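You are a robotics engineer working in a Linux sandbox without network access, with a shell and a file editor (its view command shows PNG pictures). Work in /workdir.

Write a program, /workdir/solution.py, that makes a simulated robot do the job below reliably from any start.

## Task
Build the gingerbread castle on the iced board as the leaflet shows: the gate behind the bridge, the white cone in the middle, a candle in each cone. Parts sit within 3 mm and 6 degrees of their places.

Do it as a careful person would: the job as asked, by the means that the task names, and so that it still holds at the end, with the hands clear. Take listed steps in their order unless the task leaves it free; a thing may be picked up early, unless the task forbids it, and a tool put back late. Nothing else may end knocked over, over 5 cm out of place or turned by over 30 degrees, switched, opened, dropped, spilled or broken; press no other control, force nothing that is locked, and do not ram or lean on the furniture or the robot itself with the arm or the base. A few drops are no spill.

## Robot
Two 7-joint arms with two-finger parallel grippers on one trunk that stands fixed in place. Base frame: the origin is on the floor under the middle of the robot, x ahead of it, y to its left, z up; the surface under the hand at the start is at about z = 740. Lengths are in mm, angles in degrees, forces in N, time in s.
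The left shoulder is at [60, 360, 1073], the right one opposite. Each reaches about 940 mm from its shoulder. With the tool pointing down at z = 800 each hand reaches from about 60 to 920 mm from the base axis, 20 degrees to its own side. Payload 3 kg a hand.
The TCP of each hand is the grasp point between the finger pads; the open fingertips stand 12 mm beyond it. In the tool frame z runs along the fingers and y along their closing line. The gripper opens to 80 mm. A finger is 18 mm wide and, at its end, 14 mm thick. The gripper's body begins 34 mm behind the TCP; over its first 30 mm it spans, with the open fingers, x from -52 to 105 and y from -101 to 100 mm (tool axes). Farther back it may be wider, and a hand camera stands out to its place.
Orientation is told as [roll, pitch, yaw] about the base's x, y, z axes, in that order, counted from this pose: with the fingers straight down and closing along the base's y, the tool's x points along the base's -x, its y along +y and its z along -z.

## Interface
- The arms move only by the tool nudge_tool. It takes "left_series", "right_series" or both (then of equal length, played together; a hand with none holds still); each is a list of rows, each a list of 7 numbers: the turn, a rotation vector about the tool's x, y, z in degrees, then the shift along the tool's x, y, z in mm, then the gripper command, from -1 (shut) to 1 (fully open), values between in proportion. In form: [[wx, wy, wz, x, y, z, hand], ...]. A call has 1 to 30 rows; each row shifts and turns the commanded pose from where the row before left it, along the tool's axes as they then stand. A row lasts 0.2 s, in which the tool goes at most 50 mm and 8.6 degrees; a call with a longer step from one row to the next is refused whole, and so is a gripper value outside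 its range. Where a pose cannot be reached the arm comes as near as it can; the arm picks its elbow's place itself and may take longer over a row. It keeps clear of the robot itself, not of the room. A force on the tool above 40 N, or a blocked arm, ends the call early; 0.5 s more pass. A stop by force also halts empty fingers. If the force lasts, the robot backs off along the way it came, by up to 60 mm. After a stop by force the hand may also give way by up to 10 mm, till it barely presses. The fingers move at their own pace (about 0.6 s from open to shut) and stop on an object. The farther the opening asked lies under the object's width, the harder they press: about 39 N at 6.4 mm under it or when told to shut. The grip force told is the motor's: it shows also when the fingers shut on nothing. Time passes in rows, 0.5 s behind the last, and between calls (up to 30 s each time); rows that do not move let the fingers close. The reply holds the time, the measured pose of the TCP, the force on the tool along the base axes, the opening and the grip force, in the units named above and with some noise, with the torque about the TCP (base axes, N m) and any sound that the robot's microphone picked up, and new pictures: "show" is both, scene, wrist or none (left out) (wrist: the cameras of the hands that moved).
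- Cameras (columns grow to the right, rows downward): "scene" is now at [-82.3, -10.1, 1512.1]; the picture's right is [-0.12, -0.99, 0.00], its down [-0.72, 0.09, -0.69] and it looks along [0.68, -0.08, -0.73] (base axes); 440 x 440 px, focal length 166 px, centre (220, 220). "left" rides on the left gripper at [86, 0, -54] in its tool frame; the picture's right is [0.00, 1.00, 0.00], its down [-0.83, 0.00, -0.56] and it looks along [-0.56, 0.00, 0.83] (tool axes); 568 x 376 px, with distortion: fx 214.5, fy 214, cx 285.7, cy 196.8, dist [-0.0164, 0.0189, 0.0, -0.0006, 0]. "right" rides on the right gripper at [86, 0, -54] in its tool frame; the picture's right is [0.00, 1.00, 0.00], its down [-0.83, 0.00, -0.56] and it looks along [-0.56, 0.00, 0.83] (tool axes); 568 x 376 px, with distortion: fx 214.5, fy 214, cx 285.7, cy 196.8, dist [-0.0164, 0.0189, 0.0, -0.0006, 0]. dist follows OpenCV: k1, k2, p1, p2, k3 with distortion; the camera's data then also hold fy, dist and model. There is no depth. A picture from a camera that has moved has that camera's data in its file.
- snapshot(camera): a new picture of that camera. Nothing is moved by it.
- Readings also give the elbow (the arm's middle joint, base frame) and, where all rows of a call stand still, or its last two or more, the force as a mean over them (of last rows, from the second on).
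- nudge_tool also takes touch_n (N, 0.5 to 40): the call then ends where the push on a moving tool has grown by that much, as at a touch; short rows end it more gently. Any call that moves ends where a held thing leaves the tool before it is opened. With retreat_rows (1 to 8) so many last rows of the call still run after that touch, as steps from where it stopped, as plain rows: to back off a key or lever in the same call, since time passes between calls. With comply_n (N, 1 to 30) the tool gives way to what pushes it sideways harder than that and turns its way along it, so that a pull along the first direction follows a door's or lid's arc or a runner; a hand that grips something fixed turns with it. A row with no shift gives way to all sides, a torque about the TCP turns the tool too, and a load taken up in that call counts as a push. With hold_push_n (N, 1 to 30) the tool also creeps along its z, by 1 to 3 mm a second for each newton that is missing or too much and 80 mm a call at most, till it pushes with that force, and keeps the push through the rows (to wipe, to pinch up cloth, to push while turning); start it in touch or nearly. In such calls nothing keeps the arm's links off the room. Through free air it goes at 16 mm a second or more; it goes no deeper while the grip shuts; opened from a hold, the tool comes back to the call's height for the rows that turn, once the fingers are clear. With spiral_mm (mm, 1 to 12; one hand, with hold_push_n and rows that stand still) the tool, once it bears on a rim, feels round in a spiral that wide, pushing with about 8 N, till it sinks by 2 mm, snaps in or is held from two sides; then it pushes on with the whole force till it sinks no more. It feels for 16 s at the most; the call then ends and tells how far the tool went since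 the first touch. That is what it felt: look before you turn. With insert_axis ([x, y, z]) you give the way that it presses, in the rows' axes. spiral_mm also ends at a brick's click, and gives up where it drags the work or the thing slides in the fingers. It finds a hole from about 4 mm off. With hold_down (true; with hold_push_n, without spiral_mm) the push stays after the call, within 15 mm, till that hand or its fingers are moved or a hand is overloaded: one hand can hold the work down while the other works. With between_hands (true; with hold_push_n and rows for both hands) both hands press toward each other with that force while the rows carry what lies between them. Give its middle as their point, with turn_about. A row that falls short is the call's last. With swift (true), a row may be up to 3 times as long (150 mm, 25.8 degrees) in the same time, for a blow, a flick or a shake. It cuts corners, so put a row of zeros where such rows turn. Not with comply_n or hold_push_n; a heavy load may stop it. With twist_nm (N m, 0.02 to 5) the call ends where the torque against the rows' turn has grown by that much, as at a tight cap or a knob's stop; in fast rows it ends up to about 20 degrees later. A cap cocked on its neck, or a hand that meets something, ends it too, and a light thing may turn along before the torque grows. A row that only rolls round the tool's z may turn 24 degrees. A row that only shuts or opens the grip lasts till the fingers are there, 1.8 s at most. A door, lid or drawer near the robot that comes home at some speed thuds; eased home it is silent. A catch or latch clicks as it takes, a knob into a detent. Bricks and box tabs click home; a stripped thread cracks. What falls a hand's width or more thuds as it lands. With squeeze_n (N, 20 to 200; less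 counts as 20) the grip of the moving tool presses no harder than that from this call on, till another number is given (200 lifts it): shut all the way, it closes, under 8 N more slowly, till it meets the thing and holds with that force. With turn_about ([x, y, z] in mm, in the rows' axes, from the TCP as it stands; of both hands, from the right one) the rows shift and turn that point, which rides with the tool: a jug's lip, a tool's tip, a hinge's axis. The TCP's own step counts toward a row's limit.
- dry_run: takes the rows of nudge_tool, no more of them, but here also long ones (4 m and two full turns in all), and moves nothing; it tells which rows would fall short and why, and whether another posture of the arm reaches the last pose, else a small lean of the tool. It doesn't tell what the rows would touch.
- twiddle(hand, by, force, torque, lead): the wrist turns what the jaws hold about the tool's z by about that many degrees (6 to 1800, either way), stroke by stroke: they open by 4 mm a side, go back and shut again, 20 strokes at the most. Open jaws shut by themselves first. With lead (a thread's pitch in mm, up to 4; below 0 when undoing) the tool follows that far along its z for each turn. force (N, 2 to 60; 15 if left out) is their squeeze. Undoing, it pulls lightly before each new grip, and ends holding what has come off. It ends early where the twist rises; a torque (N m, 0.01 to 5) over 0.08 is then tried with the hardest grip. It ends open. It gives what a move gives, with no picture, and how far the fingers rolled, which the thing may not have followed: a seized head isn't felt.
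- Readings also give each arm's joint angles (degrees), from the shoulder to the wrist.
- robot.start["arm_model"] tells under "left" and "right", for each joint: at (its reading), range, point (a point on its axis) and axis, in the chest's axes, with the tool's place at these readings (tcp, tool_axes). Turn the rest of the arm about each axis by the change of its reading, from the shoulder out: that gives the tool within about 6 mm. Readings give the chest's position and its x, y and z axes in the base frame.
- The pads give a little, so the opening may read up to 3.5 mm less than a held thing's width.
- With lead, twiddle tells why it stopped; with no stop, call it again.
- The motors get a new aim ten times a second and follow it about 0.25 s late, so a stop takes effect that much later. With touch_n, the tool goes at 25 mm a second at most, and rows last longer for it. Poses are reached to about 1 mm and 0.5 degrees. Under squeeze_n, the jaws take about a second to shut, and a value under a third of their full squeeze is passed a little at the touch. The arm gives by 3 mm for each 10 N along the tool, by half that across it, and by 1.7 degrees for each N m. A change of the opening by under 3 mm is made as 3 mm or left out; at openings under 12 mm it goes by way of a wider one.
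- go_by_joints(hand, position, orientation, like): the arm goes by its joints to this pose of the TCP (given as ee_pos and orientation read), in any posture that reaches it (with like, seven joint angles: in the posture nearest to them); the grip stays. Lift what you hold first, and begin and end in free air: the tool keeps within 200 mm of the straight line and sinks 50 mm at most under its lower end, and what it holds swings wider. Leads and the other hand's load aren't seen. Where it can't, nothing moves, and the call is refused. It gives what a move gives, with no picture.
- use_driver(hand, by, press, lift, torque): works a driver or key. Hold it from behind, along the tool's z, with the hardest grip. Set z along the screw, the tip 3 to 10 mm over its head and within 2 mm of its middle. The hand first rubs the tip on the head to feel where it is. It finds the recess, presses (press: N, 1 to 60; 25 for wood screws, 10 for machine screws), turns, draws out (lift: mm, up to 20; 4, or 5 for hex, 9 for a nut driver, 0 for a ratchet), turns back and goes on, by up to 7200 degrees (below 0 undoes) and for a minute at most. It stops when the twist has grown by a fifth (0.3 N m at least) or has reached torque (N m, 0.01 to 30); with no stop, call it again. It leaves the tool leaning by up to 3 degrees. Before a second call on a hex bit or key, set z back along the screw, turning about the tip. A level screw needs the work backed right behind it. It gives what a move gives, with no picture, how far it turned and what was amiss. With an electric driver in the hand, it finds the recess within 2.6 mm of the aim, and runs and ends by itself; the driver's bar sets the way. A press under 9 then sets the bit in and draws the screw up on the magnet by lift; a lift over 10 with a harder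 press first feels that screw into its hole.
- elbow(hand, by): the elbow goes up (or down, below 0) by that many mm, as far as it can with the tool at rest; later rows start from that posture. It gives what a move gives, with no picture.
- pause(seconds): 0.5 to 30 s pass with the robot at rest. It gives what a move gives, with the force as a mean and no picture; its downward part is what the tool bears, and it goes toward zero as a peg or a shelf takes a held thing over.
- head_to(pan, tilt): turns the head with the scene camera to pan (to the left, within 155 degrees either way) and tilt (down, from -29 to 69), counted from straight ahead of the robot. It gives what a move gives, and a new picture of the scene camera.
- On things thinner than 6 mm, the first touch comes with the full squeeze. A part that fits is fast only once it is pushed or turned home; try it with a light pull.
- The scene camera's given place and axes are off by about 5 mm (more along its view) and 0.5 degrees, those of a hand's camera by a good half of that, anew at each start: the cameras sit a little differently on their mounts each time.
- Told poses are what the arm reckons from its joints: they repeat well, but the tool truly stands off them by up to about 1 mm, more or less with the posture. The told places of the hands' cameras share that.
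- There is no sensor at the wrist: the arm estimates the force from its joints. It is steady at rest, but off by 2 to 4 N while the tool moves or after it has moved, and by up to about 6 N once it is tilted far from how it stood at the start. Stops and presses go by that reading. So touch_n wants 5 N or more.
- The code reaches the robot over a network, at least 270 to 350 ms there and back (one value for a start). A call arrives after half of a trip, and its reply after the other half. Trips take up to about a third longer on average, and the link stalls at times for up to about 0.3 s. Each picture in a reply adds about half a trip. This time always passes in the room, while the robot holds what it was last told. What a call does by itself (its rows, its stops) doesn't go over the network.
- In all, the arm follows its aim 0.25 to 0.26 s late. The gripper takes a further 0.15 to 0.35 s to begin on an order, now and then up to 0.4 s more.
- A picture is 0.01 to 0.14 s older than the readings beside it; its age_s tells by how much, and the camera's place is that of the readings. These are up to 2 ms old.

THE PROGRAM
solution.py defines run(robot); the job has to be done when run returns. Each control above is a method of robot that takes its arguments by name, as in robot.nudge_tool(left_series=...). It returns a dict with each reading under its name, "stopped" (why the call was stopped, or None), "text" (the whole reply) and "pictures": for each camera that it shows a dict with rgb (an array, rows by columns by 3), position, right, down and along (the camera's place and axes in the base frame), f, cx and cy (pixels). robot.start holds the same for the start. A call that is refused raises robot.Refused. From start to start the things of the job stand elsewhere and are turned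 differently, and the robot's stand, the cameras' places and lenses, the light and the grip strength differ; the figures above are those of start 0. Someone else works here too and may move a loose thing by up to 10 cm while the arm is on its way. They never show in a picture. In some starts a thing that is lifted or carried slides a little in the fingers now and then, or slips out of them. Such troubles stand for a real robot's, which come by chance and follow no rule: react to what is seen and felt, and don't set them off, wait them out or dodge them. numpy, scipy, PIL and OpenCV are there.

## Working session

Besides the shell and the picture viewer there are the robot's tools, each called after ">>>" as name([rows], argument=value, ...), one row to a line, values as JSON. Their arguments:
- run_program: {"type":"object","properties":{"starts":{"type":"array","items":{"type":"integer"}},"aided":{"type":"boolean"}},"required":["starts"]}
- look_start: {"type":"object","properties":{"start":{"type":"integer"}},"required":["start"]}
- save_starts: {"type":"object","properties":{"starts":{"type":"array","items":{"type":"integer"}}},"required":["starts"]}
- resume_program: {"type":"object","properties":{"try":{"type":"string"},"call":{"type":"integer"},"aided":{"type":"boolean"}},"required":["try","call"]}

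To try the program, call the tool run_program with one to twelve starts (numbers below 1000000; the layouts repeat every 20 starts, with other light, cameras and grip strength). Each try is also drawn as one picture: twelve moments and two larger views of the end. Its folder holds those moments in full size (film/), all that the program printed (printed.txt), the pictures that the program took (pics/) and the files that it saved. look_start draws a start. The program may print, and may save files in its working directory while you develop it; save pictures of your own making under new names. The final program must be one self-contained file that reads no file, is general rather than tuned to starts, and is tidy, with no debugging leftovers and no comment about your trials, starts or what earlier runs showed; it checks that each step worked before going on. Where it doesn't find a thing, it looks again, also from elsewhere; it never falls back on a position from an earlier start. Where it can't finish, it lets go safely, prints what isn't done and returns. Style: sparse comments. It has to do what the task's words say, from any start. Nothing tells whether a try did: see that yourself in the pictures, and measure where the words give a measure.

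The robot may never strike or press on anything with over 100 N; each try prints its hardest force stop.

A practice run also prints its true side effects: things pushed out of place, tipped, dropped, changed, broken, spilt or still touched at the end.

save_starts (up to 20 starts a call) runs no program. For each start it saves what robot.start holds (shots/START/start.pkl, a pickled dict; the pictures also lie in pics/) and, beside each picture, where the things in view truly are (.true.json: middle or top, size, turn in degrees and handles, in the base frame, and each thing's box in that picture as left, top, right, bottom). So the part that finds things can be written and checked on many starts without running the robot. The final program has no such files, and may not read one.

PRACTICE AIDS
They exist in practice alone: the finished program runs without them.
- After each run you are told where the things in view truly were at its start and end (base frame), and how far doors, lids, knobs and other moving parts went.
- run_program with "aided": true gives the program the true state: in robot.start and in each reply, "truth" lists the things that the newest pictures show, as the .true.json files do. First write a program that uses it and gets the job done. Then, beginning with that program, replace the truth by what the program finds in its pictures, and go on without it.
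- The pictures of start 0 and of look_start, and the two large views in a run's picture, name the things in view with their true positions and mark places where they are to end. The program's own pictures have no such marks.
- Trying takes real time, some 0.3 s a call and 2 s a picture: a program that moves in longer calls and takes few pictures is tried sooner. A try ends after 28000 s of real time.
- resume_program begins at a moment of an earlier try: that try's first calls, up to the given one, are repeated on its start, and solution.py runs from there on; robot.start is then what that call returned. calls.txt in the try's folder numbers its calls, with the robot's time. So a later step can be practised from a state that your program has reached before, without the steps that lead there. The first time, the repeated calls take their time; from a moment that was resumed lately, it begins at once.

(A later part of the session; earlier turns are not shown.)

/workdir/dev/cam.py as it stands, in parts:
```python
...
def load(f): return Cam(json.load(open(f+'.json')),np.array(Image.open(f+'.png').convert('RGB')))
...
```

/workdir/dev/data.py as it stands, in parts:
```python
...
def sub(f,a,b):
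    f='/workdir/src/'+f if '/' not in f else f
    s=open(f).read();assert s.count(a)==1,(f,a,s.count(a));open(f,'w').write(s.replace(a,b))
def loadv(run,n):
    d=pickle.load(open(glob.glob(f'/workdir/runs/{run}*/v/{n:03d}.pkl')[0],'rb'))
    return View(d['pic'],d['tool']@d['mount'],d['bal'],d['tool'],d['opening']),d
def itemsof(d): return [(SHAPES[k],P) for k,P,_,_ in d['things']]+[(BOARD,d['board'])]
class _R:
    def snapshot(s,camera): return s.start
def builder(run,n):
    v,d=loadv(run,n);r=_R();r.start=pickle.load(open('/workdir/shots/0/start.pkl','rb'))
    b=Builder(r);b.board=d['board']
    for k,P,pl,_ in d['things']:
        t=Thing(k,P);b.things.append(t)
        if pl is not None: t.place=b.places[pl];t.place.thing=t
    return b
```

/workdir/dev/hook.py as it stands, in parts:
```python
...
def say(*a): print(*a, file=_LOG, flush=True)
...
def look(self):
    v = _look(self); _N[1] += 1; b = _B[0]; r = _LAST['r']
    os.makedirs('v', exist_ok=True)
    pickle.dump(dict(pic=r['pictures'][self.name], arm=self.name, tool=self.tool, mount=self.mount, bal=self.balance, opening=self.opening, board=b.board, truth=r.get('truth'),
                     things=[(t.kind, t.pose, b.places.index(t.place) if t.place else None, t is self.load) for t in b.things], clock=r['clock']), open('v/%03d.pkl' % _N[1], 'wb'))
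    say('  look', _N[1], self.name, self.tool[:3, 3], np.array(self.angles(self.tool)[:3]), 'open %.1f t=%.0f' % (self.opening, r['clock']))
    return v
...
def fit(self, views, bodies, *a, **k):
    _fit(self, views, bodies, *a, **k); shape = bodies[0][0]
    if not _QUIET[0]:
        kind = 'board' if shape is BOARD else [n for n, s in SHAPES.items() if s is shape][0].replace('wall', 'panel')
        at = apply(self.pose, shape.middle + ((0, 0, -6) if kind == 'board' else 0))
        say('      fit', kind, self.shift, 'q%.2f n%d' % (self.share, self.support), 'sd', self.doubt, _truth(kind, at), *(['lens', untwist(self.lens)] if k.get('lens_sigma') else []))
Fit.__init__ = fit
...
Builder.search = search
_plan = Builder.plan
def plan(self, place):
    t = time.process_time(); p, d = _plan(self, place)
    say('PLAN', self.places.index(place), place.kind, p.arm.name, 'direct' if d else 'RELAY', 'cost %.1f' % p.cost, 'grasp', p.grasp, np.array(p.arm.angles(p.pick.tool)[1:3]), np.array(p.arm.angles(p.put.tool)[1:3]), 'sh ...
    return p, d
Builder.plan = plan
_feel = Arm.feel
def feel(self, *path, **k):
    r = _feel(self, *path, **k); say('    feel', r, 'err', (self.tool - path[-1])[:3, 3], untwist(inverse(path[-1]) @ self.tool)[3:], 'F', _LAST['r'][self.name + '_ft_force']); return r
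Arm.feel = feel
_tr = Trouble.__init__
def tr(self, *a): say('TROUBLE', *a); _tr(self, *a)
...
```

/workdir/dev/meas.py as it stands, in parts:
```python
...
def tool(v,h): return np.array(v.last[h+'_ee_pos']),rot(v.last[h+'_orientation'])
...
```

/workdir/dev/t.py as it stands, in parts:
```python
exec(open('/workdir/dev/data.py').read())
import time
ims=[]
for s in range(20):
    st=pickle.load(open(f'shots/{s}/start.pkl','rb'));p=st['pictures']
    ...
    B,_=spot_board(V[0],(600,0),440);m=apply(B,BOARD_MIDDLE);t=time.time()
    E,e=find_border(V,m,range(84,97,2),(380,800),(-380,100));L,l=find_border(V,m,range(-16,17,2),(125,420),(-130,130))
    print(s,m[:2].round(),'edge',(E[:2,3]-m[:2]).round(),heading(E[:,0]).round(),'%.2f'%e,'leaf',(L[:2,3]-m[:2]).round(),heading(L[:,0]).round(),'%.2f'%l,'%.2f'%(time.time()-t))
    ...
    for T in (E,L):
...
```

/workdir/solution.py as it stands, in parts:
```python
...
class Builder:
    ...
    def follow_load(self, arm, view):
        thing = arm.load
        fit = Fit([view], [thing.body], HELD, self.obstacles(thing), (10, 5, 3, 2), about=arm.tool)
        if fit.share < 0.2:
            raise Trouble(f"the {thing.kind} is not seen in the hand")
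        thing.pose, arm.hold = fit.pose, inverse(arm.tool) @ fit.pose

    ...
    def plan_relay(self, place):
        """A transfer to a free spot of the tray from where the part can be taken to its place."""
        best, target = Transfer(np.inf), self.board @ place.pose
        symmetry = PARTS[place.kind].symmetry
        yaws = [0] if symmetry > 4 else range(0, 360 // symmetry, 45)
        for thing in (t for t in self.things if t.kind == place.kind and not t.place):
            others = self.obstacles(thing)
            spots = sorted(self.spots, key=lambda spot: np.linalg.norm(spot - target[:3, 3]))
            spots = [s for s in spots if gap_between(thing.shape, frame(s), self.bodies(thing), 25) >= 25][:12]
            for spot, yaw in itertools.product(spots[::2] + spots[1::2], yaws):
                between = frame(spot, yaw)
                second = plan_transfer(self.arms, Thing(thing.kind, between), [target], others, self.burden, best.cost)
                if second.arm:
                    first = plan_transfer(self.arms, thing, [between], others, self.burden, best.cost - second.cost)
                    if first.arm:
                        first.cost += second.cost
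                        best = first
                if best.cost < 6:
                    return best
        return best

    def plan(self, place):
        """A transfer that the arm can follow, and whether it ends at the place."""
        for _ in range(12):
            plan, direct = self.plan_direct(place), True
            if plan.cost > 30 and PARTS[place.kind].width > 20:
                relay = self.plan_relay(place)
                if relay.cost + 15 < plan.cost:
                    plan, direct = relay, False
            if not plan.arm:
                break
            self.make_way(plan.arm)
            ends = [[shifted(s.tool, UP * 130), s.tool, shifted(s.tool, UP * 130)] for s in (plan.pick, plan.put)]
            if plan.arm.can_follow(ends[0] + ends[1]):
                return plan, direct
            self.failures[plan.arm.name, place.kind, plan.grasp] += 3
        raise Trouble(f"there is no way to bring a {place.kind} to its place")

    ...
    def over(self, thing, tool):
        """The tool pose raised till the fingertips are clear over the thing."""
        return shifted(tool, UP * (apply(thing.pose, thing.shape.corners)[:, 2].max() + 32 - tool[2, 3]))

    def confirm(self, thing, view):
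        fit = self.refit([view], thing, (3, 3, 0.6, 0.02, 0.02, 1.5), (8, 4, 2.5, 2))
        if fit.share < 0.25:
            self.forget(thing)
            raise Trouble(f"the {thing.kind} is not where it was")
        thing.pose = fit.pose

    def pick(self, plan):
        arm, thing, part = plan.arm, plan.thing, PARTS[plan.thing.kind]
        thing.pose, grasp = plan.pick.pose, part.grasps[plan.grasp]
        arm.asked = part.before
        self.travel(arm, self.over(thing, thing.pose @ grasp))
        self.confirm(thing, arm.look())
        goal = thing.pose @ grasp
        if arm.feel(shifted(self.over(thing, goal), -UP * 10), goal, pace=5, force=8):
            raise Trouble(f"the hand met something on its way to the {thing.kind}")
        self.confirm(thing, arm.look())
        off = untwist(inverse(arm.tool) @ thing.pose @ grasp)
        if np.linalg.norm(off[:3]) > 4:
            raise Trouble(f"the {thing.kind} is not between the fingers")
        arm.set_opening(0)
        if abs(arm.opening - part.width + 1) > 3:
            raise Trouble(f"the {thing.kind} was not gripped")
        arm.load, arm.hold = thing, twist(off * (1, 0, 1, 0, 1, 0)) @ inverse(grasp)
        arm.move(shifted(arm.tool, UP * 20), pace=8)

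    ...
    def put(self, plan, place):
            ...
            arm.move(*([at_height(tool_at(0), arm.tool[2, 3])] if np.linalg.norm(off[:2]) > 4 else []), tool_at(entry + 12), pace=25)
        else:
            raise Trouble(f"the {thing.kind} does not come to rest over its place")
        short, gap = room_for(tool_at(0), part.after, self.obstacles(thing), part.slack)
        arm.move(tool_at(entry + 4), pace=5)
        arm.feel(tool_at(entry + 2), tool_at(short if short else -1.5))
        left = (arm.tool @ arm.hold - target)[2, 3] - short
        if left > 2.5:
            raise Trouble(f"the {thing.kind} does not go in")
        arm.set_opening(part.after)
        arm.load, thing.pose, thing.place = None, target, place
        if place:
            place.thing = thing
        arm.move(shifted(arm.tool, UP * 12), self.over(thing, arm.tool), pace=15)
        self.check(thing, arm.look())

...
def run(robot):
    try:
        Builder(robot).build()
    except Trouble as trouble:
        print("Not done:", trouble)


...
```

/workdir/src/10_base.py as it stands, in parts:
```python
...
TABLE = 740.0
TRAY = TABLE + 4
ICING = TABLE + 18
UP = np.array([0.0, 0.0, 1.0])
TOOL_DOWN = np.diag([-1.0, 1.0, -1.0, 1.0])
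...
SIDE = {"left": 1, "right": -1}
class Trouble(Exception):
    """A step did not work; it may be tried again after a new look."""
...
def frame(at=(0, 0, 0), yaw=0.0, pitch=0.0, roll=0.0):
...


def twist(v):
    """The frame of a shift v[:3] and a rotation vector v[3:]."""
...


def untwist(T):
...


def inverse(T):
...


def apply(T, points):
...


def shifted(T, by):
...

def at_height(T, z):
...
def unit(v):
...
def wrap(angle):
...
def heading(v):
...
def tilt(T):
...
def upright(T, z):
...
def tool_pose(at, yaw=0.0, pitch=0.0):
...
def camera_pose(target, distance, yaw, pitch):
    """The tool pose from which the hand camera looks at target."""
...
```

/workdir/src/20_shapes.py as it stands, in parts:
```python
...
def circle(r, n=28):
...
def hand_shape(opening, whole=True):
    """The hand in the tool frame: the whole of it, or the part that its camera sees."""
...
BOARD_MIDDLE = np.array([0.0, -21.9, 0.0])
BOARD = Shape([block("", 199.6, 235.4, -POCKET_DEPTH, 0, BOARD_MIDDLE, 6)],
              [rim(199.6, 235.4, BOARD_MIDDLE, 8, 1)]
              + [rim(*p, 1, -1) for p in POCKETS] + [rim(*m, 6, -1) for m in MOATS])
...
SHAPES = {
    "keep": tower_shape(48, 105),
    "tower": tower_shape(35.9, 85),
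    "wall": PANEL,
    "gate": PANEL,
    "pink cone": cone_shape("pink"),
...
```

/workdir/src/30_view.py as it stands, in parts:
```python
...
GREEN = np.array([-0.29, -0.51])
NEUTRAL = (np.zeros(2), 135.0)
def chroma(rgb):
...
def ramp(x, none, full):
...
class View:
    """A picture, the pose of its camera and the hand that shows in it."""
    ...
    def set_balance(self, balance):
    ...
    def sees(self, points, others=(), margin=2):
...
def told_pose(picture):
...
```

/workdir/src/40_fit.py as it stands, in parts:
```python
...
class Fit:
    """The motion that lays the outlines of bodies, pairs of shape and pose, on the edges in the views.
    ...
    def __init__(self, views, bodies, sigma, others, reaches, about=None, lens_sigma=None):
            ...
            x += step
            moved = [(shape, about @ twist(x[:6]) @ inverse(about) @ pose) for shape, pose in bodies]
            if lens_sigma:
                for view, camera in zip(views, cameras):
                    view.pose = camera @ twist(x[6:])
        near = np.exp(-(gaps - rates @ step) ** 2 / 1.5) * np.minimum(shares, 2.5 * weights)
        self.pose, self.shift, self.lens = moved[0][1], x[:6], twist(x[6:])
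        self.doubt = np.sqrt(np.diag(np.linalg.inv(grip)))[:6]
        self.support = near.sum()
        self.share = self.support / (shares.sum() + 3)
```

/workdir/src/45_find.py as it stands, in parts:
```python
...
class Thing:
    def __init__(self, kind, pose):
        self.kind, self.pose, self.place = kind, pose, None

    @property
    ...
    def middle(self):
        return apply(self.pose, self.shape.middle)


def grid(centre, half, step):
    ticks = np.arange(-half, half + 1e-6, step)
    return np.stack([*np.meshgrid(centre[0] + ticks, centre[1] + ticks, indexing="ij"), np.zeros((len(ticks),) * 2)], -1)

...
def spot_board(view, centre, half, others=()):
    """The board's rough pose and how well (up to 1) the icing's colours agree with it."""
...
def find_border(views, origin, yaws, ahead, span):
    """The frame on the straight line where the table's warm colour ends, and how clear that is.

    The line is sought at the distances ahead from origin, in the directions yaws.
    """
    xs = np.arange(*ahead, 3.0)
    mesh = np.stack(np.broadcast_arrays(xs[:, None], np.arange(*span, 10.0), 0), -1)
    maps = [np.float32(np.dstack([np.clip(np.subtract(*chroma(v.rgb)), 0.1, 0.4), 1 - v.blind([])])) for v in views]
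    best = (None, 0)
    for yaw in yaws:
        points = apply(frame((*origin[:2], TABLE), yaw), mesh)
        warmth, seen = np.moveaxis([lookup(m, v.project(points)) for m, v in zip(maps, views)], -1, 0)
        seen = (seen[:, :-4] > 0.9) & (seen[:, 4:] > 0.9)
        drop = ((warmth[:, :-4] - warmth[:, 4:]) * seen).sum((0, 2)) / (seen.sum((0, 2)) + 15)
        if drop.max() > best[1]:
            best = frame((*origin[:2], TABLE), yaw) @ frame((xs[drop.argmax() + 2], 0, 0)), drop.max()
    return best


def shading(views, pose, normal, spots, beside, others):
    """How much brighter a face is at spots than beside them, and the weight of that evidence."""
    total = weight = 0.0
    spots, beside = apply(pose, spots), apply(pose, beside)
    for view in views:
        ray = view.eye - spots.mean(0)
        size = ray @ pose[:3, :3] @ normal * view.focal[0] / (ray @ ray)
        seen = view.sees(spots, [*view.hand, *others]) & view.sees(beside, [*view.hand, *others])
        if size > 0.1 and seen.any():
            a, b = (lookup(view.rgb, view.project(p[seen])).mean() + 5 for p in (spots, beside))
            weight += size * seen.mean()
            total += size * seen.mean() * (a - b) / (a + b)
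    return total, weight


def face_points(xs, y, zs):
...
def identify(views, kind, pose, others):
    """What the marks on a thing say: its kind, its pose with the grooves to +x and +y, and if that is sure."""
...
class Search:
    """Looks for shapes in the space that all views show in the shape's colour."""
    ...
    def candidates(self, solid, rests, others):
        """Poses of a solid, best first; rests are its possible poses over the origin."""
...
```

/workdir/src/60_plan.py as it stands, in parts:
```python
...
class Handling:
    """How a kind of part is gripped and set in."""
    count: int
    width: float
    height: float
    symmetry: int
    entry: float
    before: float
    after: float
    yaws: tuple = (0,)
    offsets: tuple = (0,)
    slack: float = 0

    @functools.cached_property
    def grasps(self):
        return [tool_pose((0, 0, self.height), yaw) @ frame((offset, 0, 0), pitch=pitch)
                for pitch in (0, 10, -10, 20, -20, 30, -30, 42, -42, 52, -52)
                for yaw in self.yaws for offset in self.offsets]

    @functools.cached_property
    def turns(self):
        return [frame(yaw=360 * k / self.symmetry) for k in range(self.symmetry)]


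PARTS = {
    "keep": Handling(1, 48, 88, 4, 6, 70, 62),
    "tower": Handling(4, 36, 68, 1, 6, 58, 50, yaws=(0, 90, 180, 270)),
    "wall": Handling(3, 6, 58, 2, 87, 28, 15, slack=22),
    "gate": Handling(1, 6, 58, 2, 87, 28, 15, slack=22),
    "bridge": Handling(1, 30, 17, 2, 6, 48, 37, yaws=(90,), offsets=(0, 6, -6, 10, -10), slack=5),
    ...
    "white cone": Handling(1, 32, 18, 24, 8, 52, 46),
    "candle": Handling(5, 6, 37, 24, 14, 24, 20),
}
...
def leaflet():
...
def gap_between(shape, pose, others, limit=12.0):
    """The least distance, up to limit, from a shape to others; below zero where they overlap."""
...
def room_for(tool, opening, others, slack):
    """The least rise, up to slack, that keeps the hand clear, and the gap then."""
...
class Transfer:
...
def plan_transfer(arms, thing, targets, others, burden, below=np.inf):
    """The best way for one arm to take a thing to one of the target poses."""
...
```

View /workdir/dev/a.png

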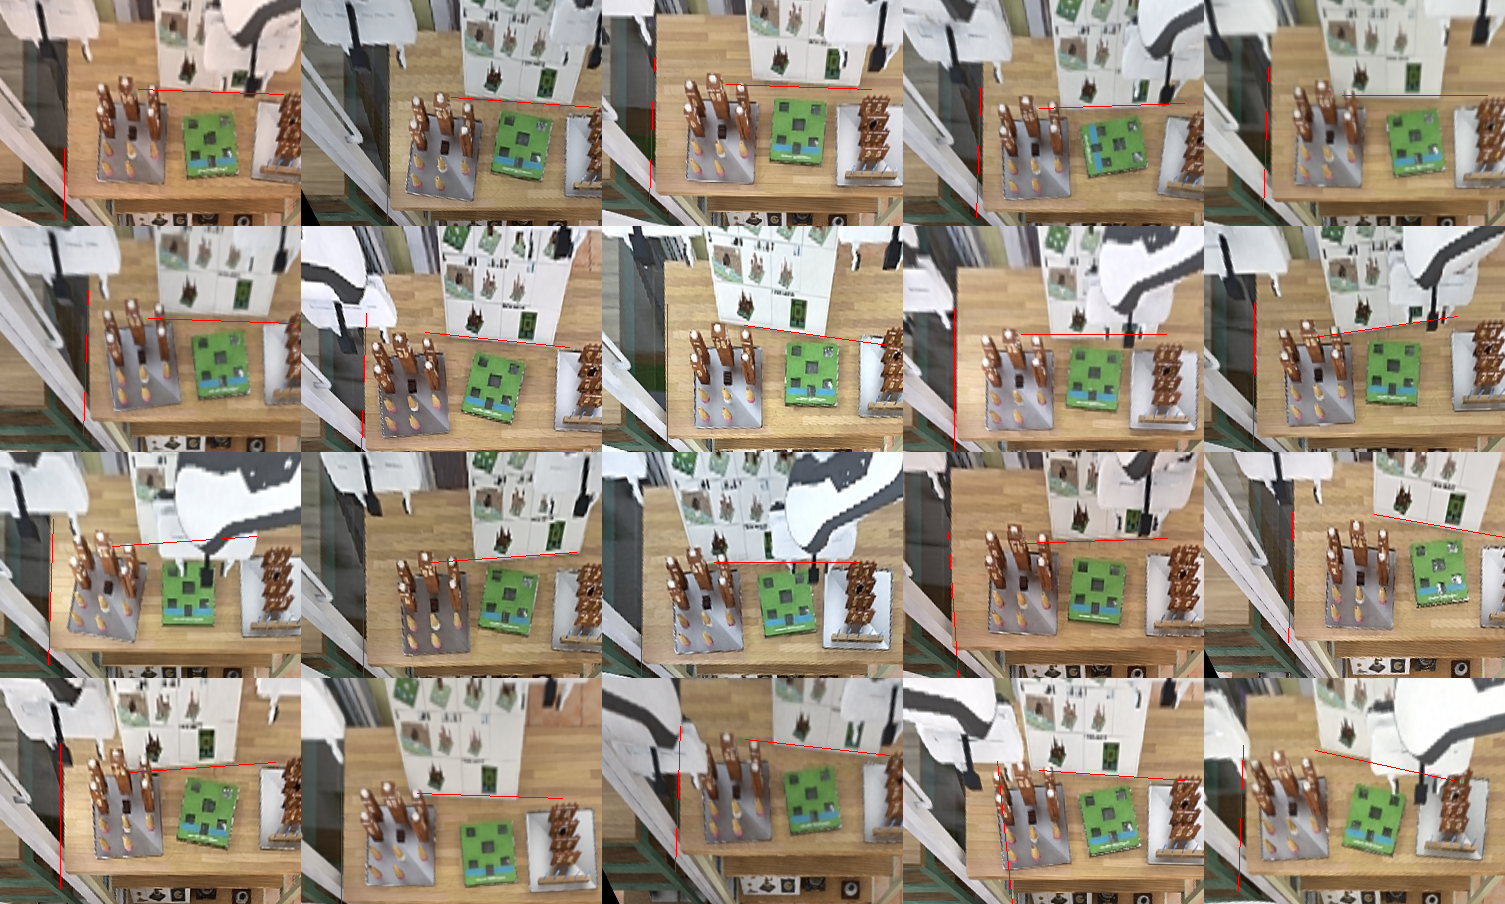

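```bash
cd /workdir && python3 - <<'E'
exec(open('/workdir/dev/data.py').read())
sub('45_find.py','''np.clip(np.subtract(*chroma(v.rgb)), 0.1, 0.4)''','''ramp(v.rgb[..., 0] - v.rgb[..., 2], 15, 50)''')
s=open('dev/t.py').read().replace('range(84,97,2),(380,800),(-380,100)','[90],(460,800),(-400,0)');open('dev/t.py','w').write(s)
E
python3 dev/t.py
```

```text
0 [608. -88.] edge [  0. 574.] 90.0 0.56 leaf [224.  -8.] -2.0 0.50 0.02
1 [ 604. -128.] edge [  0. 523.] 90.0 0.59 leaf [185. -13.] -4.0 0.57 0.02
2 [660. -32.] edge [  0. 568.] 90.0 0.54 leaf [188.  -7.] -2.0 0.37 0.02
3 [600. -92.] edge [  0. 529.] 90.0 0.45 leaf [176.   6.] 2.0 0.58 0.01
4 [620. -92.] edge [  0. 580.] 90.0 0.60 leaf [197.   0.] 0.0 0.55 0.01
5 [ 632. -128.] edge [  0. 520.] 90.0 0.46 leaf [191.  -7.] -2.0 0.32 0.01
6 [544. -16.] edge [  0. 505.] 90.0 0.50 leaf [199. -21.] -6.0 0.64 0.02
7 [596. -84.] edge [  0. 571.] 90.0 0.44 leaf [165. -23.] -8.0 0.45 0.01
8 [580. -12.] edge [  0. 553.] 90.0 0.69 leaf [191.   0.] 0.0 0.49 0.02
9 [604.  -4.] edge [  0. 544.] 90.0 0.58 leaf [192.  27.] 8.0 0.56 0.02
10 [620.  -4.] edge [  0. 550.] 90.0 0.31 leaf [223.  16.] 4.0 0.35 0.02
11 [592. -76.] edge [  0. 568.] 90.0 0.64 leaf [188.  13.] 4.0 0.58 0.02
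12 [584.  12.] edge [  0. 580.] 90.0 0.47 leaf [176.   0.] 0.0 0.38 0.02
13 [628. -24.] edge [  0. 562.] 90.0 0.38 leaf [215.   8.] 2.0 0.51 0.02
14 [ 708. -184.] edge [  0. 574.] 90.0 0.70 leaf [191. -34.] -10.0 0.63 0.02
15 [648. -76.] edge [  0. 568.] 90.0 0.47 leaf [194.  14.] 4.0 0.53 0.02
16 [488.   4.] edge [  0. 580.] 90.0 0.61 leaf [239.  -8.] -2.0 0.54 0.02
17 [696. -88.] edge [  0. 529.] 90.0 0.50 leaf [229. -24.] -6.0 0.45 0.02
18 [620. -72.] edge [  0. 556.] 90.0 0.22 leaf [194. -14.] -4.0 0.57 0.02
19 [620.  68.] edge [  0. 526.] 90.0 0.35 leaf [228. -48.] -12.0 0.47 0.02
```

```bash
cd /workdir && python3 - <<'E'
exec(open('/workdir/dev/data.py').read())
sub('45_find.py','''    """The frame on the straight line where the table's warm colour ends, and how clear that is.

    The line is sought at the distances ahead from origin, in the directions yaws.
    """''','''    """The frame on the straight line where the table's warm colour ends, seen from origin.

    Where no such line shows, it is taken to be as near as it could be.
    """''')
sub('45_find.py','''    best = (None, 0)
    for yaw in yaws:''','''    best = frame((*origin[:2], TABLE), np.mean(yaws)) @ frame((xs[0], 0, 0)), 0.12
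    for yaw in yaws:''')
sub('45_find.py''',''', drop.max()
    return best
''',''', drop.max()
    return best[0]


class Room:
    """What the hands keep off: the door along the table's left edge, its handle, and the leaflet."""
    OUTLINE = np.vstack([hand_shape(80).edges[::4, 0], hand_shape(80).corners, np.c_[circle(70, 12), np.full(12, -200)]])

    def __init__(self, views, centre):
        self.edge = find_border(views, centre, [90], (460, 800), (-400, 0))[1, 3]
        self.handle = centre[0] - 60
        self.leaflet = inverse(find_border(views, centre, range(-16, 17, 2), (140, 420), (-130, 130)))

    def gap(self, tool):
        points = apply(tool, self.OUTLINE)
        door = self.edge + np.where(points[:, 0] < self.handle, -18, 30) - points[:, 1]
        x, y, z = apply(self.leaflet, points).T
        return min(door.min(), np.maximum(0.58 * z - x, abs(y) - 290).min())
''')
sub('40_fit.py','''        self.support = near.sum()
        self.share = self.support / (shares.sum() + 3)''','''        self.extent, self.support = shares.sum(), near.sum()
        self.share = self.support / (self.extent + 3)''')
E
cat > src/50_arm.py <<'E'


# ---------------------------------------------------------------- arms

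class Arm:
    SQUEEZE = 20

    def __init__(self, robot, name):
        self.robot, self.name, self.side = robot, name, SIDE[name]
        self.shoulder = np.array([60.0, 360.0 * self.side, 1073.0])
        self.note(robot.start)
        self.asked = self.opening
        self.mount = inverse(self.tool) @ told_pose(robot.start["pictures"][name])
        self.balance = NEUTRAL
        self.room = self.load = self.hold = None

    def note(self, reply):
        roll, pitch, yaw = reply[self.name + "_orientation"]
        self.tool = frame(reply[self.name + "_ee_pos"], yaw, pitch, roll) @ TOOL_DOWN
        self.opening = reply[self.name + "_opening"]

    @property
    def home(self):
        return tool_pose((335, min(370 * self.side, self.room.edge - 150), 1050))

    @property
    def parked(self):
        return np.linalg.norm((self.tool - self.home)[:3, 3]) < 10

    def bearing(self, point):
        return heading(point - self.shoulder)

    def angles(self, pose):
        """Roll, pitch and yaw of a tool pose, and the yaw's offset from the middle of the wrist's range."""
        roll, pitch, yaw = Rotation.from_matrix((pose @ TOOL_DOWN)[:3, :3]).as_euler("xyz", degrees=True)
        middle = self.bearing(pose[:3, 3]) - 45 * self.side
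        return roll, pitch, middle + wrap(yaw - middle), wrap(yaw - middle)

    def stretch(self, pose):
        axis = pose[:3, 2]
        flange = pose[:3, 3] - 207 * axis - self.shoulder
        return np.linalg.norm(flange - 88 * unit(flange - axis * (flange @ axis)))

    def effort(self, pose, rise=0.0):
        """How awkward a tool pose is, also when raised; infinite if out of reach or too near the room."""
        stretch = max(self.stretch(pose), self.stretch(shifted(pose, UP * rise)))
        lean = 180 - tilt(pose)
        if stretch > 703 or self.stretch(pose) < 240 or lean > 58:
            return np.inf
        turn, gap = abs(self.angles(pose)[3]), self.room.gap(pose)
        if turn > 152 or gap < 8:
            return np.inf
        return 1.5 * (lean / 10) ** 2 + max(0, stretch - 680) / 5 + (turn / 100) ** 4 + max(0, 30 - gap) / 8

    def between(self, start, goal, pace, turn=8.0):
        """Poses on the way from start to goal; at a brisk pace they ease in and out."""
        a, b = (np.r_[p[:3, 3], self.angles(p)[:3]] for p in (start, goal))
        n = int(np.ceil(max(np.linalg.norm((b - a)[:3]) / pace, np.abs(b - a)[3:].sum() / turn, 1e-3)))
        steps = np.r_[0.4, np.ones(n), 0.4] if 10 < pace < 100 else np.ones(n)
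        return [frame(x[:3], x[5], x[4], x[3]) @ TOOL_DOWN for x in a + np.outer(np.cumsum(steps) / steps.sum(), b - a)]

    def rows(self, path, *paces):
        poses = [self.tool]
        for goal in path:
            poses += self.between(poses[-1], goal, *paces)
        steps = [untwist(inverse(a) @ b).tolist() for a, b in zip(poses, poses[1:])]
        return [[*step[3:], *step[:3], self.grip] for step in steps]

    @property
    def grip(self):
        return float(np.clip(self.asked / 40 - 1, -1, 1))

    def send(self, rows, **options):
        try:
            reply = self.robot.nudge_tool(**{self.name + "_series": rows}, squeeze_n=self.SQUEEZE, **options)
        except self.robot.Refused as refusal:
            raise Trouble(f"a move was refused: {refusal}")
        self.note(reply)
        if self.load:
            self.load.pose = self.tool @ self.hold
        return reply

    def can_follow(self, path):
        rows = self.rows(path, 400, 100)
        try:
            return "every row is in reach" in self.robot.dry_run(**{self.name + "_series": rows})["text"]
        except self.robot.Refused:
            return False

    def move(self, *path, pace=45):
        rows = self.rows(path, pace)
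        for i in range(0, len(rows), 30):
            stopped = self.send(rows[i:i + 30])["stopped"]
            if stopped:
                raise Trouble(f"the {self.name} arm was stopped: {stopped}")
        miss = untwist(inverse(self.tool) @ path[-1])
        if np.linalg.norm(miss[:3]) > 8 or np.linalg.norm(miss[3:]) > 3:
            raise Trouble(f"the {self.name} arm fell short")

    def feel(self, *path, pace=2, force=6):
        """Moves slowly and tells whether a touch ended the move."""
        rows = self.rows(path, pace, 2)
        return any(self.send(rows[i:i + 30], touch_n=force)["stopped"] for i in range(0, len(rows), 30))

    def set_opening(self, opening):
        self.asked = opening
        self.send([[0, 0, 0, 0, 0, 0, self.grip]])

    def look(self):
        picture = self.send([[0, 0, 0, 0, 0, 0, self.grip]], show="wrist")["pictures"][self.name]
        return View(picture, self.tool @ self.mount, self.balance, self.tool, self.opening)
E
cat > src/65_scene.py <<'E'


# ---------------------------------------------------------------- keeping track of things

SURVEY = ((0, -5, 310), (-60, 20, 290), (60, 10, 290), (-45, -5, 260), (100, 0, 260), (0, 28, 260))


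class Scene:
    """Knows where the board and the parts are, and moves the hands about to find that out."""

    def __init__(self, robot):
        self.robot = robot
        self.arms = [Arm(robot, name) for name in ("right", "left")]
        self.places = leaflet()
        self.board = self.room = None
        self.things, self.spots, self.trays, self.traces = [], [], [], []

    def bodies(self, but=None):
        return [t.body for t in self.things if t is not but]

    def obstacles(self, but=None):
        return self.bodies(but) + [(BOARD, self.board)]

    @property
    def centre(self):
        return apply(self.board, BOARD_MIDDLE)

    def set_board(self, pose):
        for thing in self.things:
            if thing.place:
                thing.pose = pose @ inverse(self.board) @ thing.pose
        self.board = pose

    def forget(self, thing):
        self.things.remove(thing)
        if thing.place:
            thing.place.thing = None

    def lose(self, thing):
        self.forget(thing)
        self.traces.append(thing.middle)

    def lacking(self):
        known = collections.Counter(t.kind for t in self.things)
        return collections.Counter({kind: part.count for kind, part in PARTS.items()}) - known

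    def route(self, arm, start, goal):
        """Poses from start to goal that keep the hand and its load above all things and off the door."""
        points = hand_shape(80).corners
        if arm.load:
            points = np.vstack([points, apply(arm.hold, arm.load.shape.corners)])
        a, b = start[:2, 3], goal[:2, 3]
        top = ICING + max([50] + [SHAPES[kind].height for kind in self.lacking()])
        for thing in self.things:
            at = thing.middle[:2]
            nearest = a + (b - a) * np.clip((at - a) @ (b - a) / ((b - a) @ (b - a) + 1e-6), 0, 1)
            if thing is not arm.load and np.linalg.norm(at - nearest) < (170 if thing.place else 270):
                top = max(top, thing.top)
        z = top + 25 - min((points @ p[2, :3]).min() for p in arm.between(start, goal, 999, 15) + [start])
        ends = [at_height(p, max(z, p[2, 3])) for p in (start, goal)]
        path = ends
        for aside in range(20, 200, 20):
            way = [p for leg in zip(path, path[1:]) for p in arm.between(*leg, 25)]
            if min(map(self.room.gap, way)) > min(20, *map(self.room.gap, ends)) - 3:
                break
            path = [ends[0], *(shifted(p, (-aside / 3, -aside, 0)) for p in ends), ends[1]]
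        return path[start[2, 3] > z - 3:] + [goal] * int(goal[2, 3] < z)

    def travel(self, arm, goal, short=False):
        """Goes to goal, or with short only to over it, once the other arm is out of the way."""
        self.make_way(arm)
        path = self.route(arm, arm.tool, goal)
        arm.move(*(path[:-1] if short and len(path) > 1 and path[-2][2, 3] > goal[2, 3] + 25 else path))

    def park(self, arm):
        if not arm.parked:
            arm.move(*self.route(arm, arm.tool, arm.home))

    def make_way(self, arm):
        for other in self.arms:
            if other is not arm:
                self.park(other)

    def look_at(self, arm, target, turn, pitch, distance):
        """A view of target from about that side, steepness and distance, as the reach allows."""
        for share, k in itertools.product((1, 0.5, 0), range(8)):
            yaw = arm.bearing(target) + share * turn * arm.side * (1 - 0.1 * k)
            pose = camera_pose(target, distance + 8 * k, yaw, pitch - 6 * k)
            pose = at_height(pose, max(p[2, 3] for p in self.route(arm, pose, pose)))
            pose = shifted(pose, (0, min(0, self.room.gap(pose) - 30), 0))
            if arm.effort(pose) < np.inf:
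                if arm.load is None:
                    self.make_way(arm)
                    self.rise(arm)
                    arm.asked = 80
                self.travel(arm, pose)
                return arm.look()
        raise Trouble("a place to look at is out of reach")

    def rise(self, arm):
        clear = self.route(arm, arm.tool, arm.tool)[0]
        if clear[2, 3] > arm.tool[2, 3] + 10:
            arm.move(clear)

    def nearest_arm(self, point):
        return min(self.arms, key=lambda arm: np.linalg.norm(point[:2] - arm.shoulder[:2]))

    def find_board(self):
        pictures = self.robot.start["pictures"]
        views = [View(pictures["scene"], told_pose(pictures["scene"]))]
        views += [View(pictures[arm.name], arm.tool @ arm.mount, NEUTRAL, arm.tool, arm.opening) for arm in self.arms]
        turns = [(0, 50), (-25, 45), (25, 45), (0, 65), (0, 35)]
        while True:
            self.board, score = spot_board(views[0], (600, 0), 440)
            if score < 0.4:
                self.board, score = max((spot_board(v, (600, 0), 440) for v in views), key=lambda found: found[1])
            if score >= 0.4:
                break
            if not turns:
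                raise Trouble("the board was not found")
            pan, down = turns.pop(0)
            picture = self.robot.head_to(pan=pan, tilt=down)["pictures"]["scene"]
            views[0] = View(picture, told_pose(picture))
        self.room = Room(views, self.centre)
        for arm in self.arms:
            arm.room = self.room

    def calibrate(self, arm):
        """Finds how the camera sits on the hand, and its colour cast, from the board and the finger pads."""
        for turns in ((60, 0, -60), (-45, 10, 45), (30, -10, -70)):
            views = [self.look_at(arm, self.centre, turn, -5 if abs(turn) > 20 else -15, 240) for turn in turns]
            icing = np.vstack([v.rgb[v.maps["icing"] > 0.8] for v in views])
            if len(icing) < 5000:
                continue
            balance = np.median(chroma(icing), axis=1) - GREEN, np.median(icing.mean(1))
            for view in views:
                view.set_balance(balance)
            guess, _ = spot_board(views[1], self.centre, 160)
            fit = Fit(views, [(BOARD, guess)], (20, 20, 0.3, 0.05, 0.05, 5), self.bodies(),
                      (10, 10, 6, 4, 2.5, 2, 2), lens_sigma=(4, 4, 6, 0.7, 0.7, 0.7))
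            self.set_board(upright(fit.pose, ICING))
            if fit.share > 0.55:
                arm.mount, arm.balance = arm.mount @ fit.lens, balance
                return
        raise Trouble(f"the {arm.name} camera could not be set by the board")

    def refit(self, views, thing, sigma=(20, 20, 0.5, 0.02, 0.02, 20), reaches=(4, 2.5, 2)):
        if PARTS[thing.kind].symmetry > 4:
            sigma = (*sigma[:5], 0.01)
        return Fit(views, [thing.body], sigma, self.obstacles(thing), reaches)

    def search(self, views, centre):
        """Adds the lacking things that show in the views."""
        space, found = Search(views, centre, 220), []
        for kinds in (["keep"], ["tower"], ["wall", "gate"], ["white cone", "pink cone"], ["bridge"], ["candle"]):
            shape, symmetry = SHAPES[kinds[0]], PARTS[kinds[0]].symmetry
            yaws = [0] if symmetry > 4 else range(0, 180 if symmetry == 2 else 90, 6)
            if not any(self.lacking()[kind] for kind in kinds):
                continue
            for pose in space.candidates(shape.solids[0], [frame(UP * TRAY, yaw) for yaw in yaws], self.bodies()):
                if gap_between(shape, pose, self.bodies()) < -2:
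                    continue
                thing = Thing(identify(views, kinds[0], pose, self.bodies())[0], pose)
                fit = self.refit(views, thing)
                if fit.share > 0.3 and fit.support > 25 and sum(self.lacking()[kind] for kind in kinds):
                    thing.pose = upright(fit.pose, TRAY)
                    self.things.append(thing)
                    found.append(thing)
        unsure = []
        for thing in found:
            thing.pose = upright(self.refit(views, thing).pose, TRAY)
            thing.kind, thing.pose, sure = identify(views, thing.kind, thing.pose, self.bodies(thing))
            if not sure:
                unsure.append(thing)
        counts = collections.Counter(t.kind for t in self.things)
        return found, unsure + [t for t in found if counts[t.kind] > PARTS[t.kind].count]

    def review(self, views, but=None):
        """Forgets the things that should show plainly in the views and do not."""
        gone = []
        for thing in self.things:
            if thing is not but and any(np.linalg.norm(thing.middle - v.eye) < 330 and v.sees(thing.middle[None], (), 20)
                                        for v in views):
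                fit = self.refit(views, thing, (1, 1, 0.6, 0.3, 0.3, 1), (3, 2))
                if fit.extent > 35 * len(views) ** 0.5 and fit.share < 0.12:
                    gone.append(thing)
        for thing in gone:
            self.lose(thing)
        return gone

    def survey(self, centre):
        """Looks round centre from three sides, and from more while things there are unclear."""
        arm, views, found = self.nearest_arm(centre), [], []
        for side in SURVEY:
            views.append(self.look_at(arm, np.r_[centre[:2], ICING], *side))
            if len(views) >= 3:
                for thing in found:
                    self.forget(thing)
                self.review(views)
                found, unsure = self.search(views, centre)
                if not unsure:
                    break
        return found

    def get_to_know(self):
        self.find_board()
        for arm in self.arms:
            self.calibrate(arm)
            self.trays.append(self.centre + (0, 315 * arm.side, 0))
            found = self.survey(self.trays[-1])
            for thing in found:
                thing.socket = PARTS[thing.kind].socket
            if sum(t.kind == "tower" or "cone" in t.kind for t in found) > 5:
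                (x, y), size, yaw = cv2.minAreaRect(np.float32([t.pose[:2, 3] for t in found]))
                steps = np.linspace(-0.5, 0.5, 7)
                self.spots = apply(frame((x, y, TRAY), yaw), [(i * size[0], j * size[1], 0) for i in steps for j in steps])

    def find_lacking(self):
        """Looks where things were last seen, then all over the table."""
        for centre in [*self.traces[::-1][:2], self.centre, *self.trays]:
            if self.lacking():
                self.survey(centre)
        self.traces = []

    def follow_board(self, view):
        self.set_board(upright(self.board, ICING))
        castle = [(BOARD, self.board)] + [t.body for t in self.things if t.place]
        loose = [t.body for t in self.things if not t.place]
        fit = Fit([view], castle, (0.7, 0.7, 0.5, 0.08, 0.08, 0.15), loose, (3, 2, 2))
        if fit.share < 0.4:
            raise Trouble("the board is not where it was")
        self.set_board(fit.pose)
E
cat > src/70_build.py <<'E'


# ---------------------------------------------------------------- the job

HELD = (4, 0.4, 4, 0.4, 5, 0.5)
NUDGES = [(0, 0), (0, 0), (0, 1.2), (0, -1.2), (1.2, 0), (-1.2, 0), (1.3, 1.3), (-1.3, -1.3), (1.3, -1.3), (-1.3, 1.3)]


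class Builder(Scene):
    def __init__(self, robot):
        super().__init__(robot)
        self.failures = collections.Counter()
        self.job = None

    def burden(self, arm, thing, grasp):
        return 6 * self.failures[arm.name, thing.kind, grasp] + 0.5 * arm.parked

    def plan_direct(self, place):
        best = Transfer(np.inf)
        for thing in self.things:
            if thing.kind == place.kind and not thing.place:
                plan = plan_transfer(self.arms, thing, [self.board @ place.pose], self.obstacles(thing), self.burden, best.cost)
                best = plan if plan.arm else best
        return best

    def plan_relay(self, place):
        """A transfer to a free spot of the tray from where the part can be taken to its place."""
        best, target = Transfer(np.inf), self.board @ place.pose
        symmetry = PARTS[place.kind].symmetry
        yaws = [0] if symmetry > 4 else range(0, 360 // symmetry, 45)
        for thing in (t for t in self.things if t.kind == place.kind and not t.place):
            others = self.obstacles(thing)
            spots = sorted(self.spots, key=lambda spot: np.linalg.norm(spot - target[:3, 3]))
            spots = [s for s in spots if gap_between(thing.shape, frame(s), self.bodies(thing), 25) >= 25][:12]
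            for spot, yaw in itertools.product(spots[::2] + spots[1::2], yaws):
                between = frame(spot, yaw)
                second = plan_transfer(self.arms, Thing(thing.kind, between), [target], others, self.burden, best.cost)
                if second.arm:
                    first = plan_transfer(self.arms, thing, [between], others, self.burden, best.cost - second.cost)
                    if first.arm:
                        first.cost += second.cost
                        best = first
                if best.cost < 6:
                    return best
        return best

    def plan(self, place):
        """A transfer that the arm can follow, and whether it ends at the place."""
        for _ in range(12):
            plan, direct = self.plan_direct(place), True
            if plan.cost > 30 and PARTS[place.kind].width > 20:
                relay = self.plan_relay(place)
                if relay.cost + 15 < plan.cost:
                    plan, direct = relay, False
            if not plan.arm:
                break
            self.make_way(plan.arm)
            ends = [[shifted(s.tool, UP * 130), s.tool, shifted(s.tool, UP * 130)] for s in (plan.pick, plan.put)]
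            if plan.arm.can_follow(ends[0] + ends[1]):
                return plan, direct
            self.failures[plan.arm.name, place.kind, plan.grasp] += 3
        raise Trouble(f"there is no way to bring a {place.kind} to its place")

    def over(self, thing, tool):
        """The tool pose raised till the fingertips are clear over the thing."""
        return at_height(tool, thing.top + 32)

    def confirm(self, thing, view):
        fit = self.refit([view], thing, (3, 3, 0.6, 0.02, 0.02, 1.5), (8, 4, 2.5, 2))
        if fit.extent > 12:
            if fit.share < 0.25:
                self.lose(thing)
                raise Trouble(f"the {thing.kind} is not where it was")
            thing.pose = fit.pose

    def pick(self, plan):
        arm, thing, part = plan.arm, plan.thing, PARTS[plan.thing.kind]
        thing.pose, grasp = plan.pick.pose, part.grasps[plan.grasp]
        self.rise(arm)
        arm.asked = part.before
        self.travel(arm, self.over(thing, thing.pose @ grasp))
        view = arm.look()
        self.confirm(thing, view)
        for gone in self.review([view], thing):
            raise Trouble(f"a {gone.kind} is not where it was")
        goal = thing.pose @ grasp
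        if arm.feel(shifted(self.over(thing, goal), -UP * 10), goal, pace=5, force=8):
            raise Trouble(f"the hand met something on its way to the {thing.kind}")
        self.confirm(thing, arm.look())
        off = untwist(inverse(arm.tool) @ thing.pose @ grasp)
        if np.linalg.norm(off[:3]) > 4:
            raise Trouble(f"the {thing.kind} is not between the fingers")
        arm.set_opening(0)
        if abs(arm.opening - part.width + 1) > 3:
            arm.set_opening(part.before)
            self.lose(thing)
            raise Trouble(f"the {thing.kind} was not gripped")
        plan.pick.pose = thing.pose
        arm.load, arm.hold = thing, twist(off * (1, 0, 1, 0, 1, 0)) @ inverse(grasp)
        arm.move(shifted(arm.tool, UP * 20), pace=8)

    def follow_load(self, arm, view):
        thing = arm.load
        fit = Fit([view], [thing.body], HELD, self.obstacles(thing), (10, 5, 3, 2), about=arm.tool)
        if fit.share < 0.2:
            raise Trouble(f"the {thing.kind} is not seen in the hand")
        thing.pose, arm.hold = fit.pose, inverse(arm.tool) @ fit.pose

    def align(self, arm, target, place, height):
        """Holds the load at about that height over its target, and gives the target as last seen."""
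        on_board = inverse(self.board) @ target
        for _ in range(5):
            view = arm.look()
            self.follow_load(arm, view)
            if place:
                self.follow_board(view)
                target = self.board @ on_board
            off = untwist(inverse(target) @ arm.load.pose)
            if off[2] < height + 8 and np.linalg.norm(off[:2]) < 2 and np.linalg.norm(off[3:]) < 1.5:
                return target
            goal = shifted(target, UP * height) @ inverse(arm.hold)
            level = [at_height(goal, max(goal[2, 3], arm.tool[2, 3]))] if np.linalg.norm(off[:2]) > 4 else []
            arm.move(*level, goal, pace=25)
        raise Trouble(f"the {arm.load.kind} does not come to rest over its place")

    def lower(self, arm, target, entry):
        """Lowers the load into its seat, as far as the hand has room, and tells whether it got there."""
        thing, part = arm.load, PARTS[arm.load.kind]
        seated = target @ inverse(arm.hold)
        short, gap = room_for(seated, part.after, self.obstacles(thing), part.slack)
        if gap < 1:
            raise Trouble(f"the hand has no room to set the {thing.kind} in")
        goal = shifted(seated, UP * (short or -1.5))
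        arm.move(shifted(seated, UP * (entry + 5)), pace=5)
        arm.move(shifted(seated, UP * (entry + 2.5)), pace=5)
        for force in (6, 8):
            arm.feel(shifted(goal, UP * max(0, arm.tool[2, 3] - goal[2, 3] - 1)), goal, force=force, pace=2 if entry < 20 else 4)
            if (arm.tool - seated)[2, 3] < short + 1.8:
                return True
        arm.move(shifted(arm.tool, UP * (seated[2, 3] + entry + 12 - arm.tool[2, 3])), pace=8)
        return False

    def put(self, arm, target, place=None, entry=0):
        thing, part = arm.load, PARTS[arm.load.kind]
        self.travel(arm, shifted(target, UP * (entry + 14)) @ inverse(arm.hold), short=True)
        for nudge in NUDGES:
            target = self.align(arm, target, place, entry + 12)
            if self.lower(arm, target @ frame((*nudge, 0)), entry):
                break
        else:
            raise Trouble(f"the {thing.kind} does not go in")
        arm.set_opening(part.after)
        arm.load, thing.pose, thing.place, thing.socket = None, target, place, entry
        if place:
            place.thing = thing
        arm.move(shifted(arm.tool, UP * 12), self.over(thing, arm.tool), pace=15)
        self.check(thing, arm.look())

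    def check(self, thing, view):
        if thing.place:
            self.follow_board(view)
        self.refit([view], thing, (1.5, 1.5, 3, 1, 1, 2), (6, 3, 2))
        for gone in self.review([view]):
            raise Trouble(f"a {gone.kind} is not where it was")

    def free_hands(self):
        for arm in self.arms:
            thing = arm.load
            if thing:
                arm.set_opening(0)
                if abs(arm.opening - PARTS[thing.kind].width) > 5:
                    arm.load = None
                    self.lose(thing)
                else:
                    self.put(arm, self.job.pick.pose, None, thing.socket)

    def next_place(self):
        empty = [p for p in self.places if not p.thing]
        return min(empty, key=lambda p: (p.step, -(self.board @ p.pose)[0, 3]), default=None)

    def work(self):
        self.free_hands()
        while place := self.next_place():
            self.find_lacking()
            self.job, direct = self.plan(place)
            self.pick(self.job)
            if direct:
                self.put(self.job.arm, self.job.put.pose, place, PARTS[place.kind].entry)
            else:
                self.put(self.job.arm, self.job.put.pose)
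        for side in SURVEY[:3] + ((-100, 0, 260), (100, 0, 260), (0, -25, 240)):
            self.look_at(self.nearest_arm(self.centre), self.board[:3, 3] + UP * 60, *side)
        for arm in self.arms:
            self.park(arm)

    def build(self):
        self.get_to_know()
        for _ in range(5):
            try:
                return self.work()
            except Trouble as trouble:
                print(trouble)
        raise Trouble("too much went wrong")


def run(robot):
    try:
        Builder(robot).build()
    except Trouble as trouble:
        print("Not done:", trouble)
E
python3 - <<'E'
exec(open('/workdir/dev/data.py').read())
sub('45_find.py','''        self.kind, self.pose, self.place = kind, pose, None
''','''        self.kind, self.pose, self.place, self.socket = kind, pose, None, 0
''')
sub('45_find.py','''        return apply(self.pose, self.shape.middle)
''','''        return apply(self.pose, self.shape.middle)

    @property
    def top(self):
        return apply(self.pose, self.shape.corners)[:, 2].max()
''')
sub('60_plan.py','''    slack: float = 0
''','''    slack: float = 0
    socket: float = 0
''')
sub('60_plan.py','''"wall": Handling(3, 6, 58, 2, 87, 28, 15, slack=22)''','''"wall": Handling(3, 6, 58, 2, 79, 28, 15, slack=22, socket=18)''')
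sub('60_plan.py','''"gate": Handling(1, 6, 58, 2, 87, 28, 15, slack=22)''','''"gate": Handling(1, 6, 58, 2, 79, 28, 15, slack=22, socket=18)''')
sub('60_plan.py','''Handling(5, 6, 37, 24, 14, 24, 20)''','''Handling(5, 6, 37, 24, 14, 24, 20, socket=13)''')
E
grep -n "87\|79" src/60_plan.py | head
```

```text
34:    "wall": Handling(3, 6, 58, 2, 79, 28, 15, slack=22, socket=18),
35:    "gate": Handling(1, 6, 58, 2, 79, 28, 15, slack=22, socket=18),
```

```bash
cd /workdir && sed -i 's/2, 79, 28/2, 87, 28/' src/60_plan.py && python3 - <<'E'
exec(open('/workdir/dev/data.py').read())
sub('70_build.py','< short + 1.8','< short + 2.5')
H='/workdir/dev/hook.py'
sub(H,"""'open %.1f t=%.0f' % (self.opening, r['clock']))""","""'open %.1f t=%.0f' % (self.opening, r['clock']), 'elb', np.array(r[self.name + '_elbow']).round())""")
sub(H,"""    t = time.process_time(); p, d = _plan(self, place)
""","""    t = time.process_time(); save(self); p, d = _plan(self, place)
""")
sub(H,"""_plan = Builder.plan
""","""_plan = Builder.plan
def save(b):
    os.makedirs('s', exist_ok=True)
    pickle.dump(dict(board=b.board, room=vars(b.room), spots=b.spots, trays=b.trays, traces=b.traces, arms=[(a.mount, a.balance, a.asked) for a in b.arms],
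        things=[(t.kind, t.pose, b.places.index(t.place) if t.place else None, t.socket) for t in b.things]), open('s/%07.1f.pkl' % _LAST['r']['clock'], 'wb'))
_move = Arm.move
def move(self, *path, **k):
    _move(self, *path, **k)
    if k.get('pace') == 5: say('    near err', (self.tool - path[-1])[:3, 3], untwist(inverse(path[-1]) @ self.tool)[3:])
Arm.move = move
""")
sub(H,"""'q%.2f n%d' % (self.share, self.support)""","""'q%.2f n%d' % (self.share, self.extent)""")
sub(H,"""_plan = Builder.plan
def save""","""_review = Builder.review
def review(self, *a, **k):
    _QUIET[0] += 1
    try: r = _review(self, *a, **k)
    finally: _QUIET[0] -= 1
    if r: say('  GONE', [(t.kind, t.pose[:3, 3]) for t in r])
    return r
Builder.review = review
_plan = Builder.plan
def save""")
s=open('dev/data.py').read()
s=s[:s.index('class _R')]+'''class _R:
    class Refused(Exception): pass
def mkbuilder(start):
    r=_R();r.start=pickle.load(open(f'/workdir/shots/{start%20}/start.pkl','rb'));b=Builder(r);b.find_board();return b
def builder(run,n):
    v,d=loadv(run,n);b=mkbuilder(int(glob.glob(f'/workdir/runs/{run}*')[0].split('start')[-1]));b.board=d['board']
    for k,P,pl,_ in d['things']:
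        t=Thing(k,P);b.things.append(t)
        if pl is not None: t.place=b.places[pl];t.place.thing=t
    return b
'''
open('dev/data.py','w').write(s)
E
ls shots/0 shots/0/pics; python3 -c "
import json,glob
for f in glob.glob('shots/0/pics/*.true.json'):
    d=json.load(open(f));print(f,len(d),str(d)[:500])"
```

```text
shots/0:
pics
start.pkl

shots/0/pics:
000_left.json
000_left.png
000_left.true.json
000_right.json
000_right.png
000_right.true.json
000_scene.json
000_scene.png
000_scene.true.json
shots/0/pics/000_scene.true.json 2 {'time_s': 0.0, 'things': [{'name': 'iced cake board', 'centre': [608.0, -86.0, 749.0], 'size': [208.0, 244.0, 18.0], 'yaw': -85.0, 'tilt': 0, 'foot_top_z': [740.0, 758.0], 'box': [200, 207, 240, 242]}, {'name': 'big gingerbread tower', 'centre': [736.0, 219.0, 800.0], 'size': [48.0, 48.0, 113.0], 'yaw': -93.0, 'tilt': 0, 'foot_top_z': [744.0, 857.0], 'box': [163, 199, 175, 216]}, {'name': 'grooved gingerbread tower', 'centre': [740.0, 309.0, 790.0], 'size': [36.0, 36.0, 93.0], 'yaw': -93.0, 'ti
shots/0/pics/000_right.true.json 2 {'time_s': 0.0, 'things': [{'name': 'iced cake board', 'centre': [608.0, -86.0, 749.0], 'size': [208.0, 244.0, 18.0], 'yaw': -85.0, 'tilt': 0, 'foot_top_z': [740.0, 758.0], 'box': [247, 98, 384, 229]}, {'name': 'big gingerbread tower', 'centre': [736.0, 219.0, 800.0], 'size': [48.0, 48.0, 113.0], 'yaw': -93.0, 'tilt': 0, 'foot_top_z': [744.0, 857.0], 'box': [434, 218, 508, 274]}, {'name': 'grooved gingerbread tower', 'centre': [740.0, 309.0, 790.0], 'size': [36.0, 36.0, 93.0], 'yaw': -93.0, 'til
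shots/0/pics/000_left.true.json 2 {'time_s': 0.0, 'things': [{'name': 'iced cake board', 'centre': [608.0, -86.0, 749.0], 'size': [208.0, 244.0, 18.0], 'yaw': -85.0, 'tilt': 0, 'foot_top_z': [740.0, 758.0], 'box': [-41, -3, 135, 197]}, {'name': 'big gingerbread tower', 'centre': [736.0, 219.0, 800.0], 'size': [48.0, 48.0, 113.0], 'yaw': -93.0, 'tilt': 0, 'foot_top_z': [744.0, 857.0], 'box': [208, 183, 252, 245]}, {'name': 'grooved gingerbread tower', 'centre': [740.0, 309.0, 790.0], 'size': [36.0, 36.0, 93.0], 'yaw': -93.0, 'til
```

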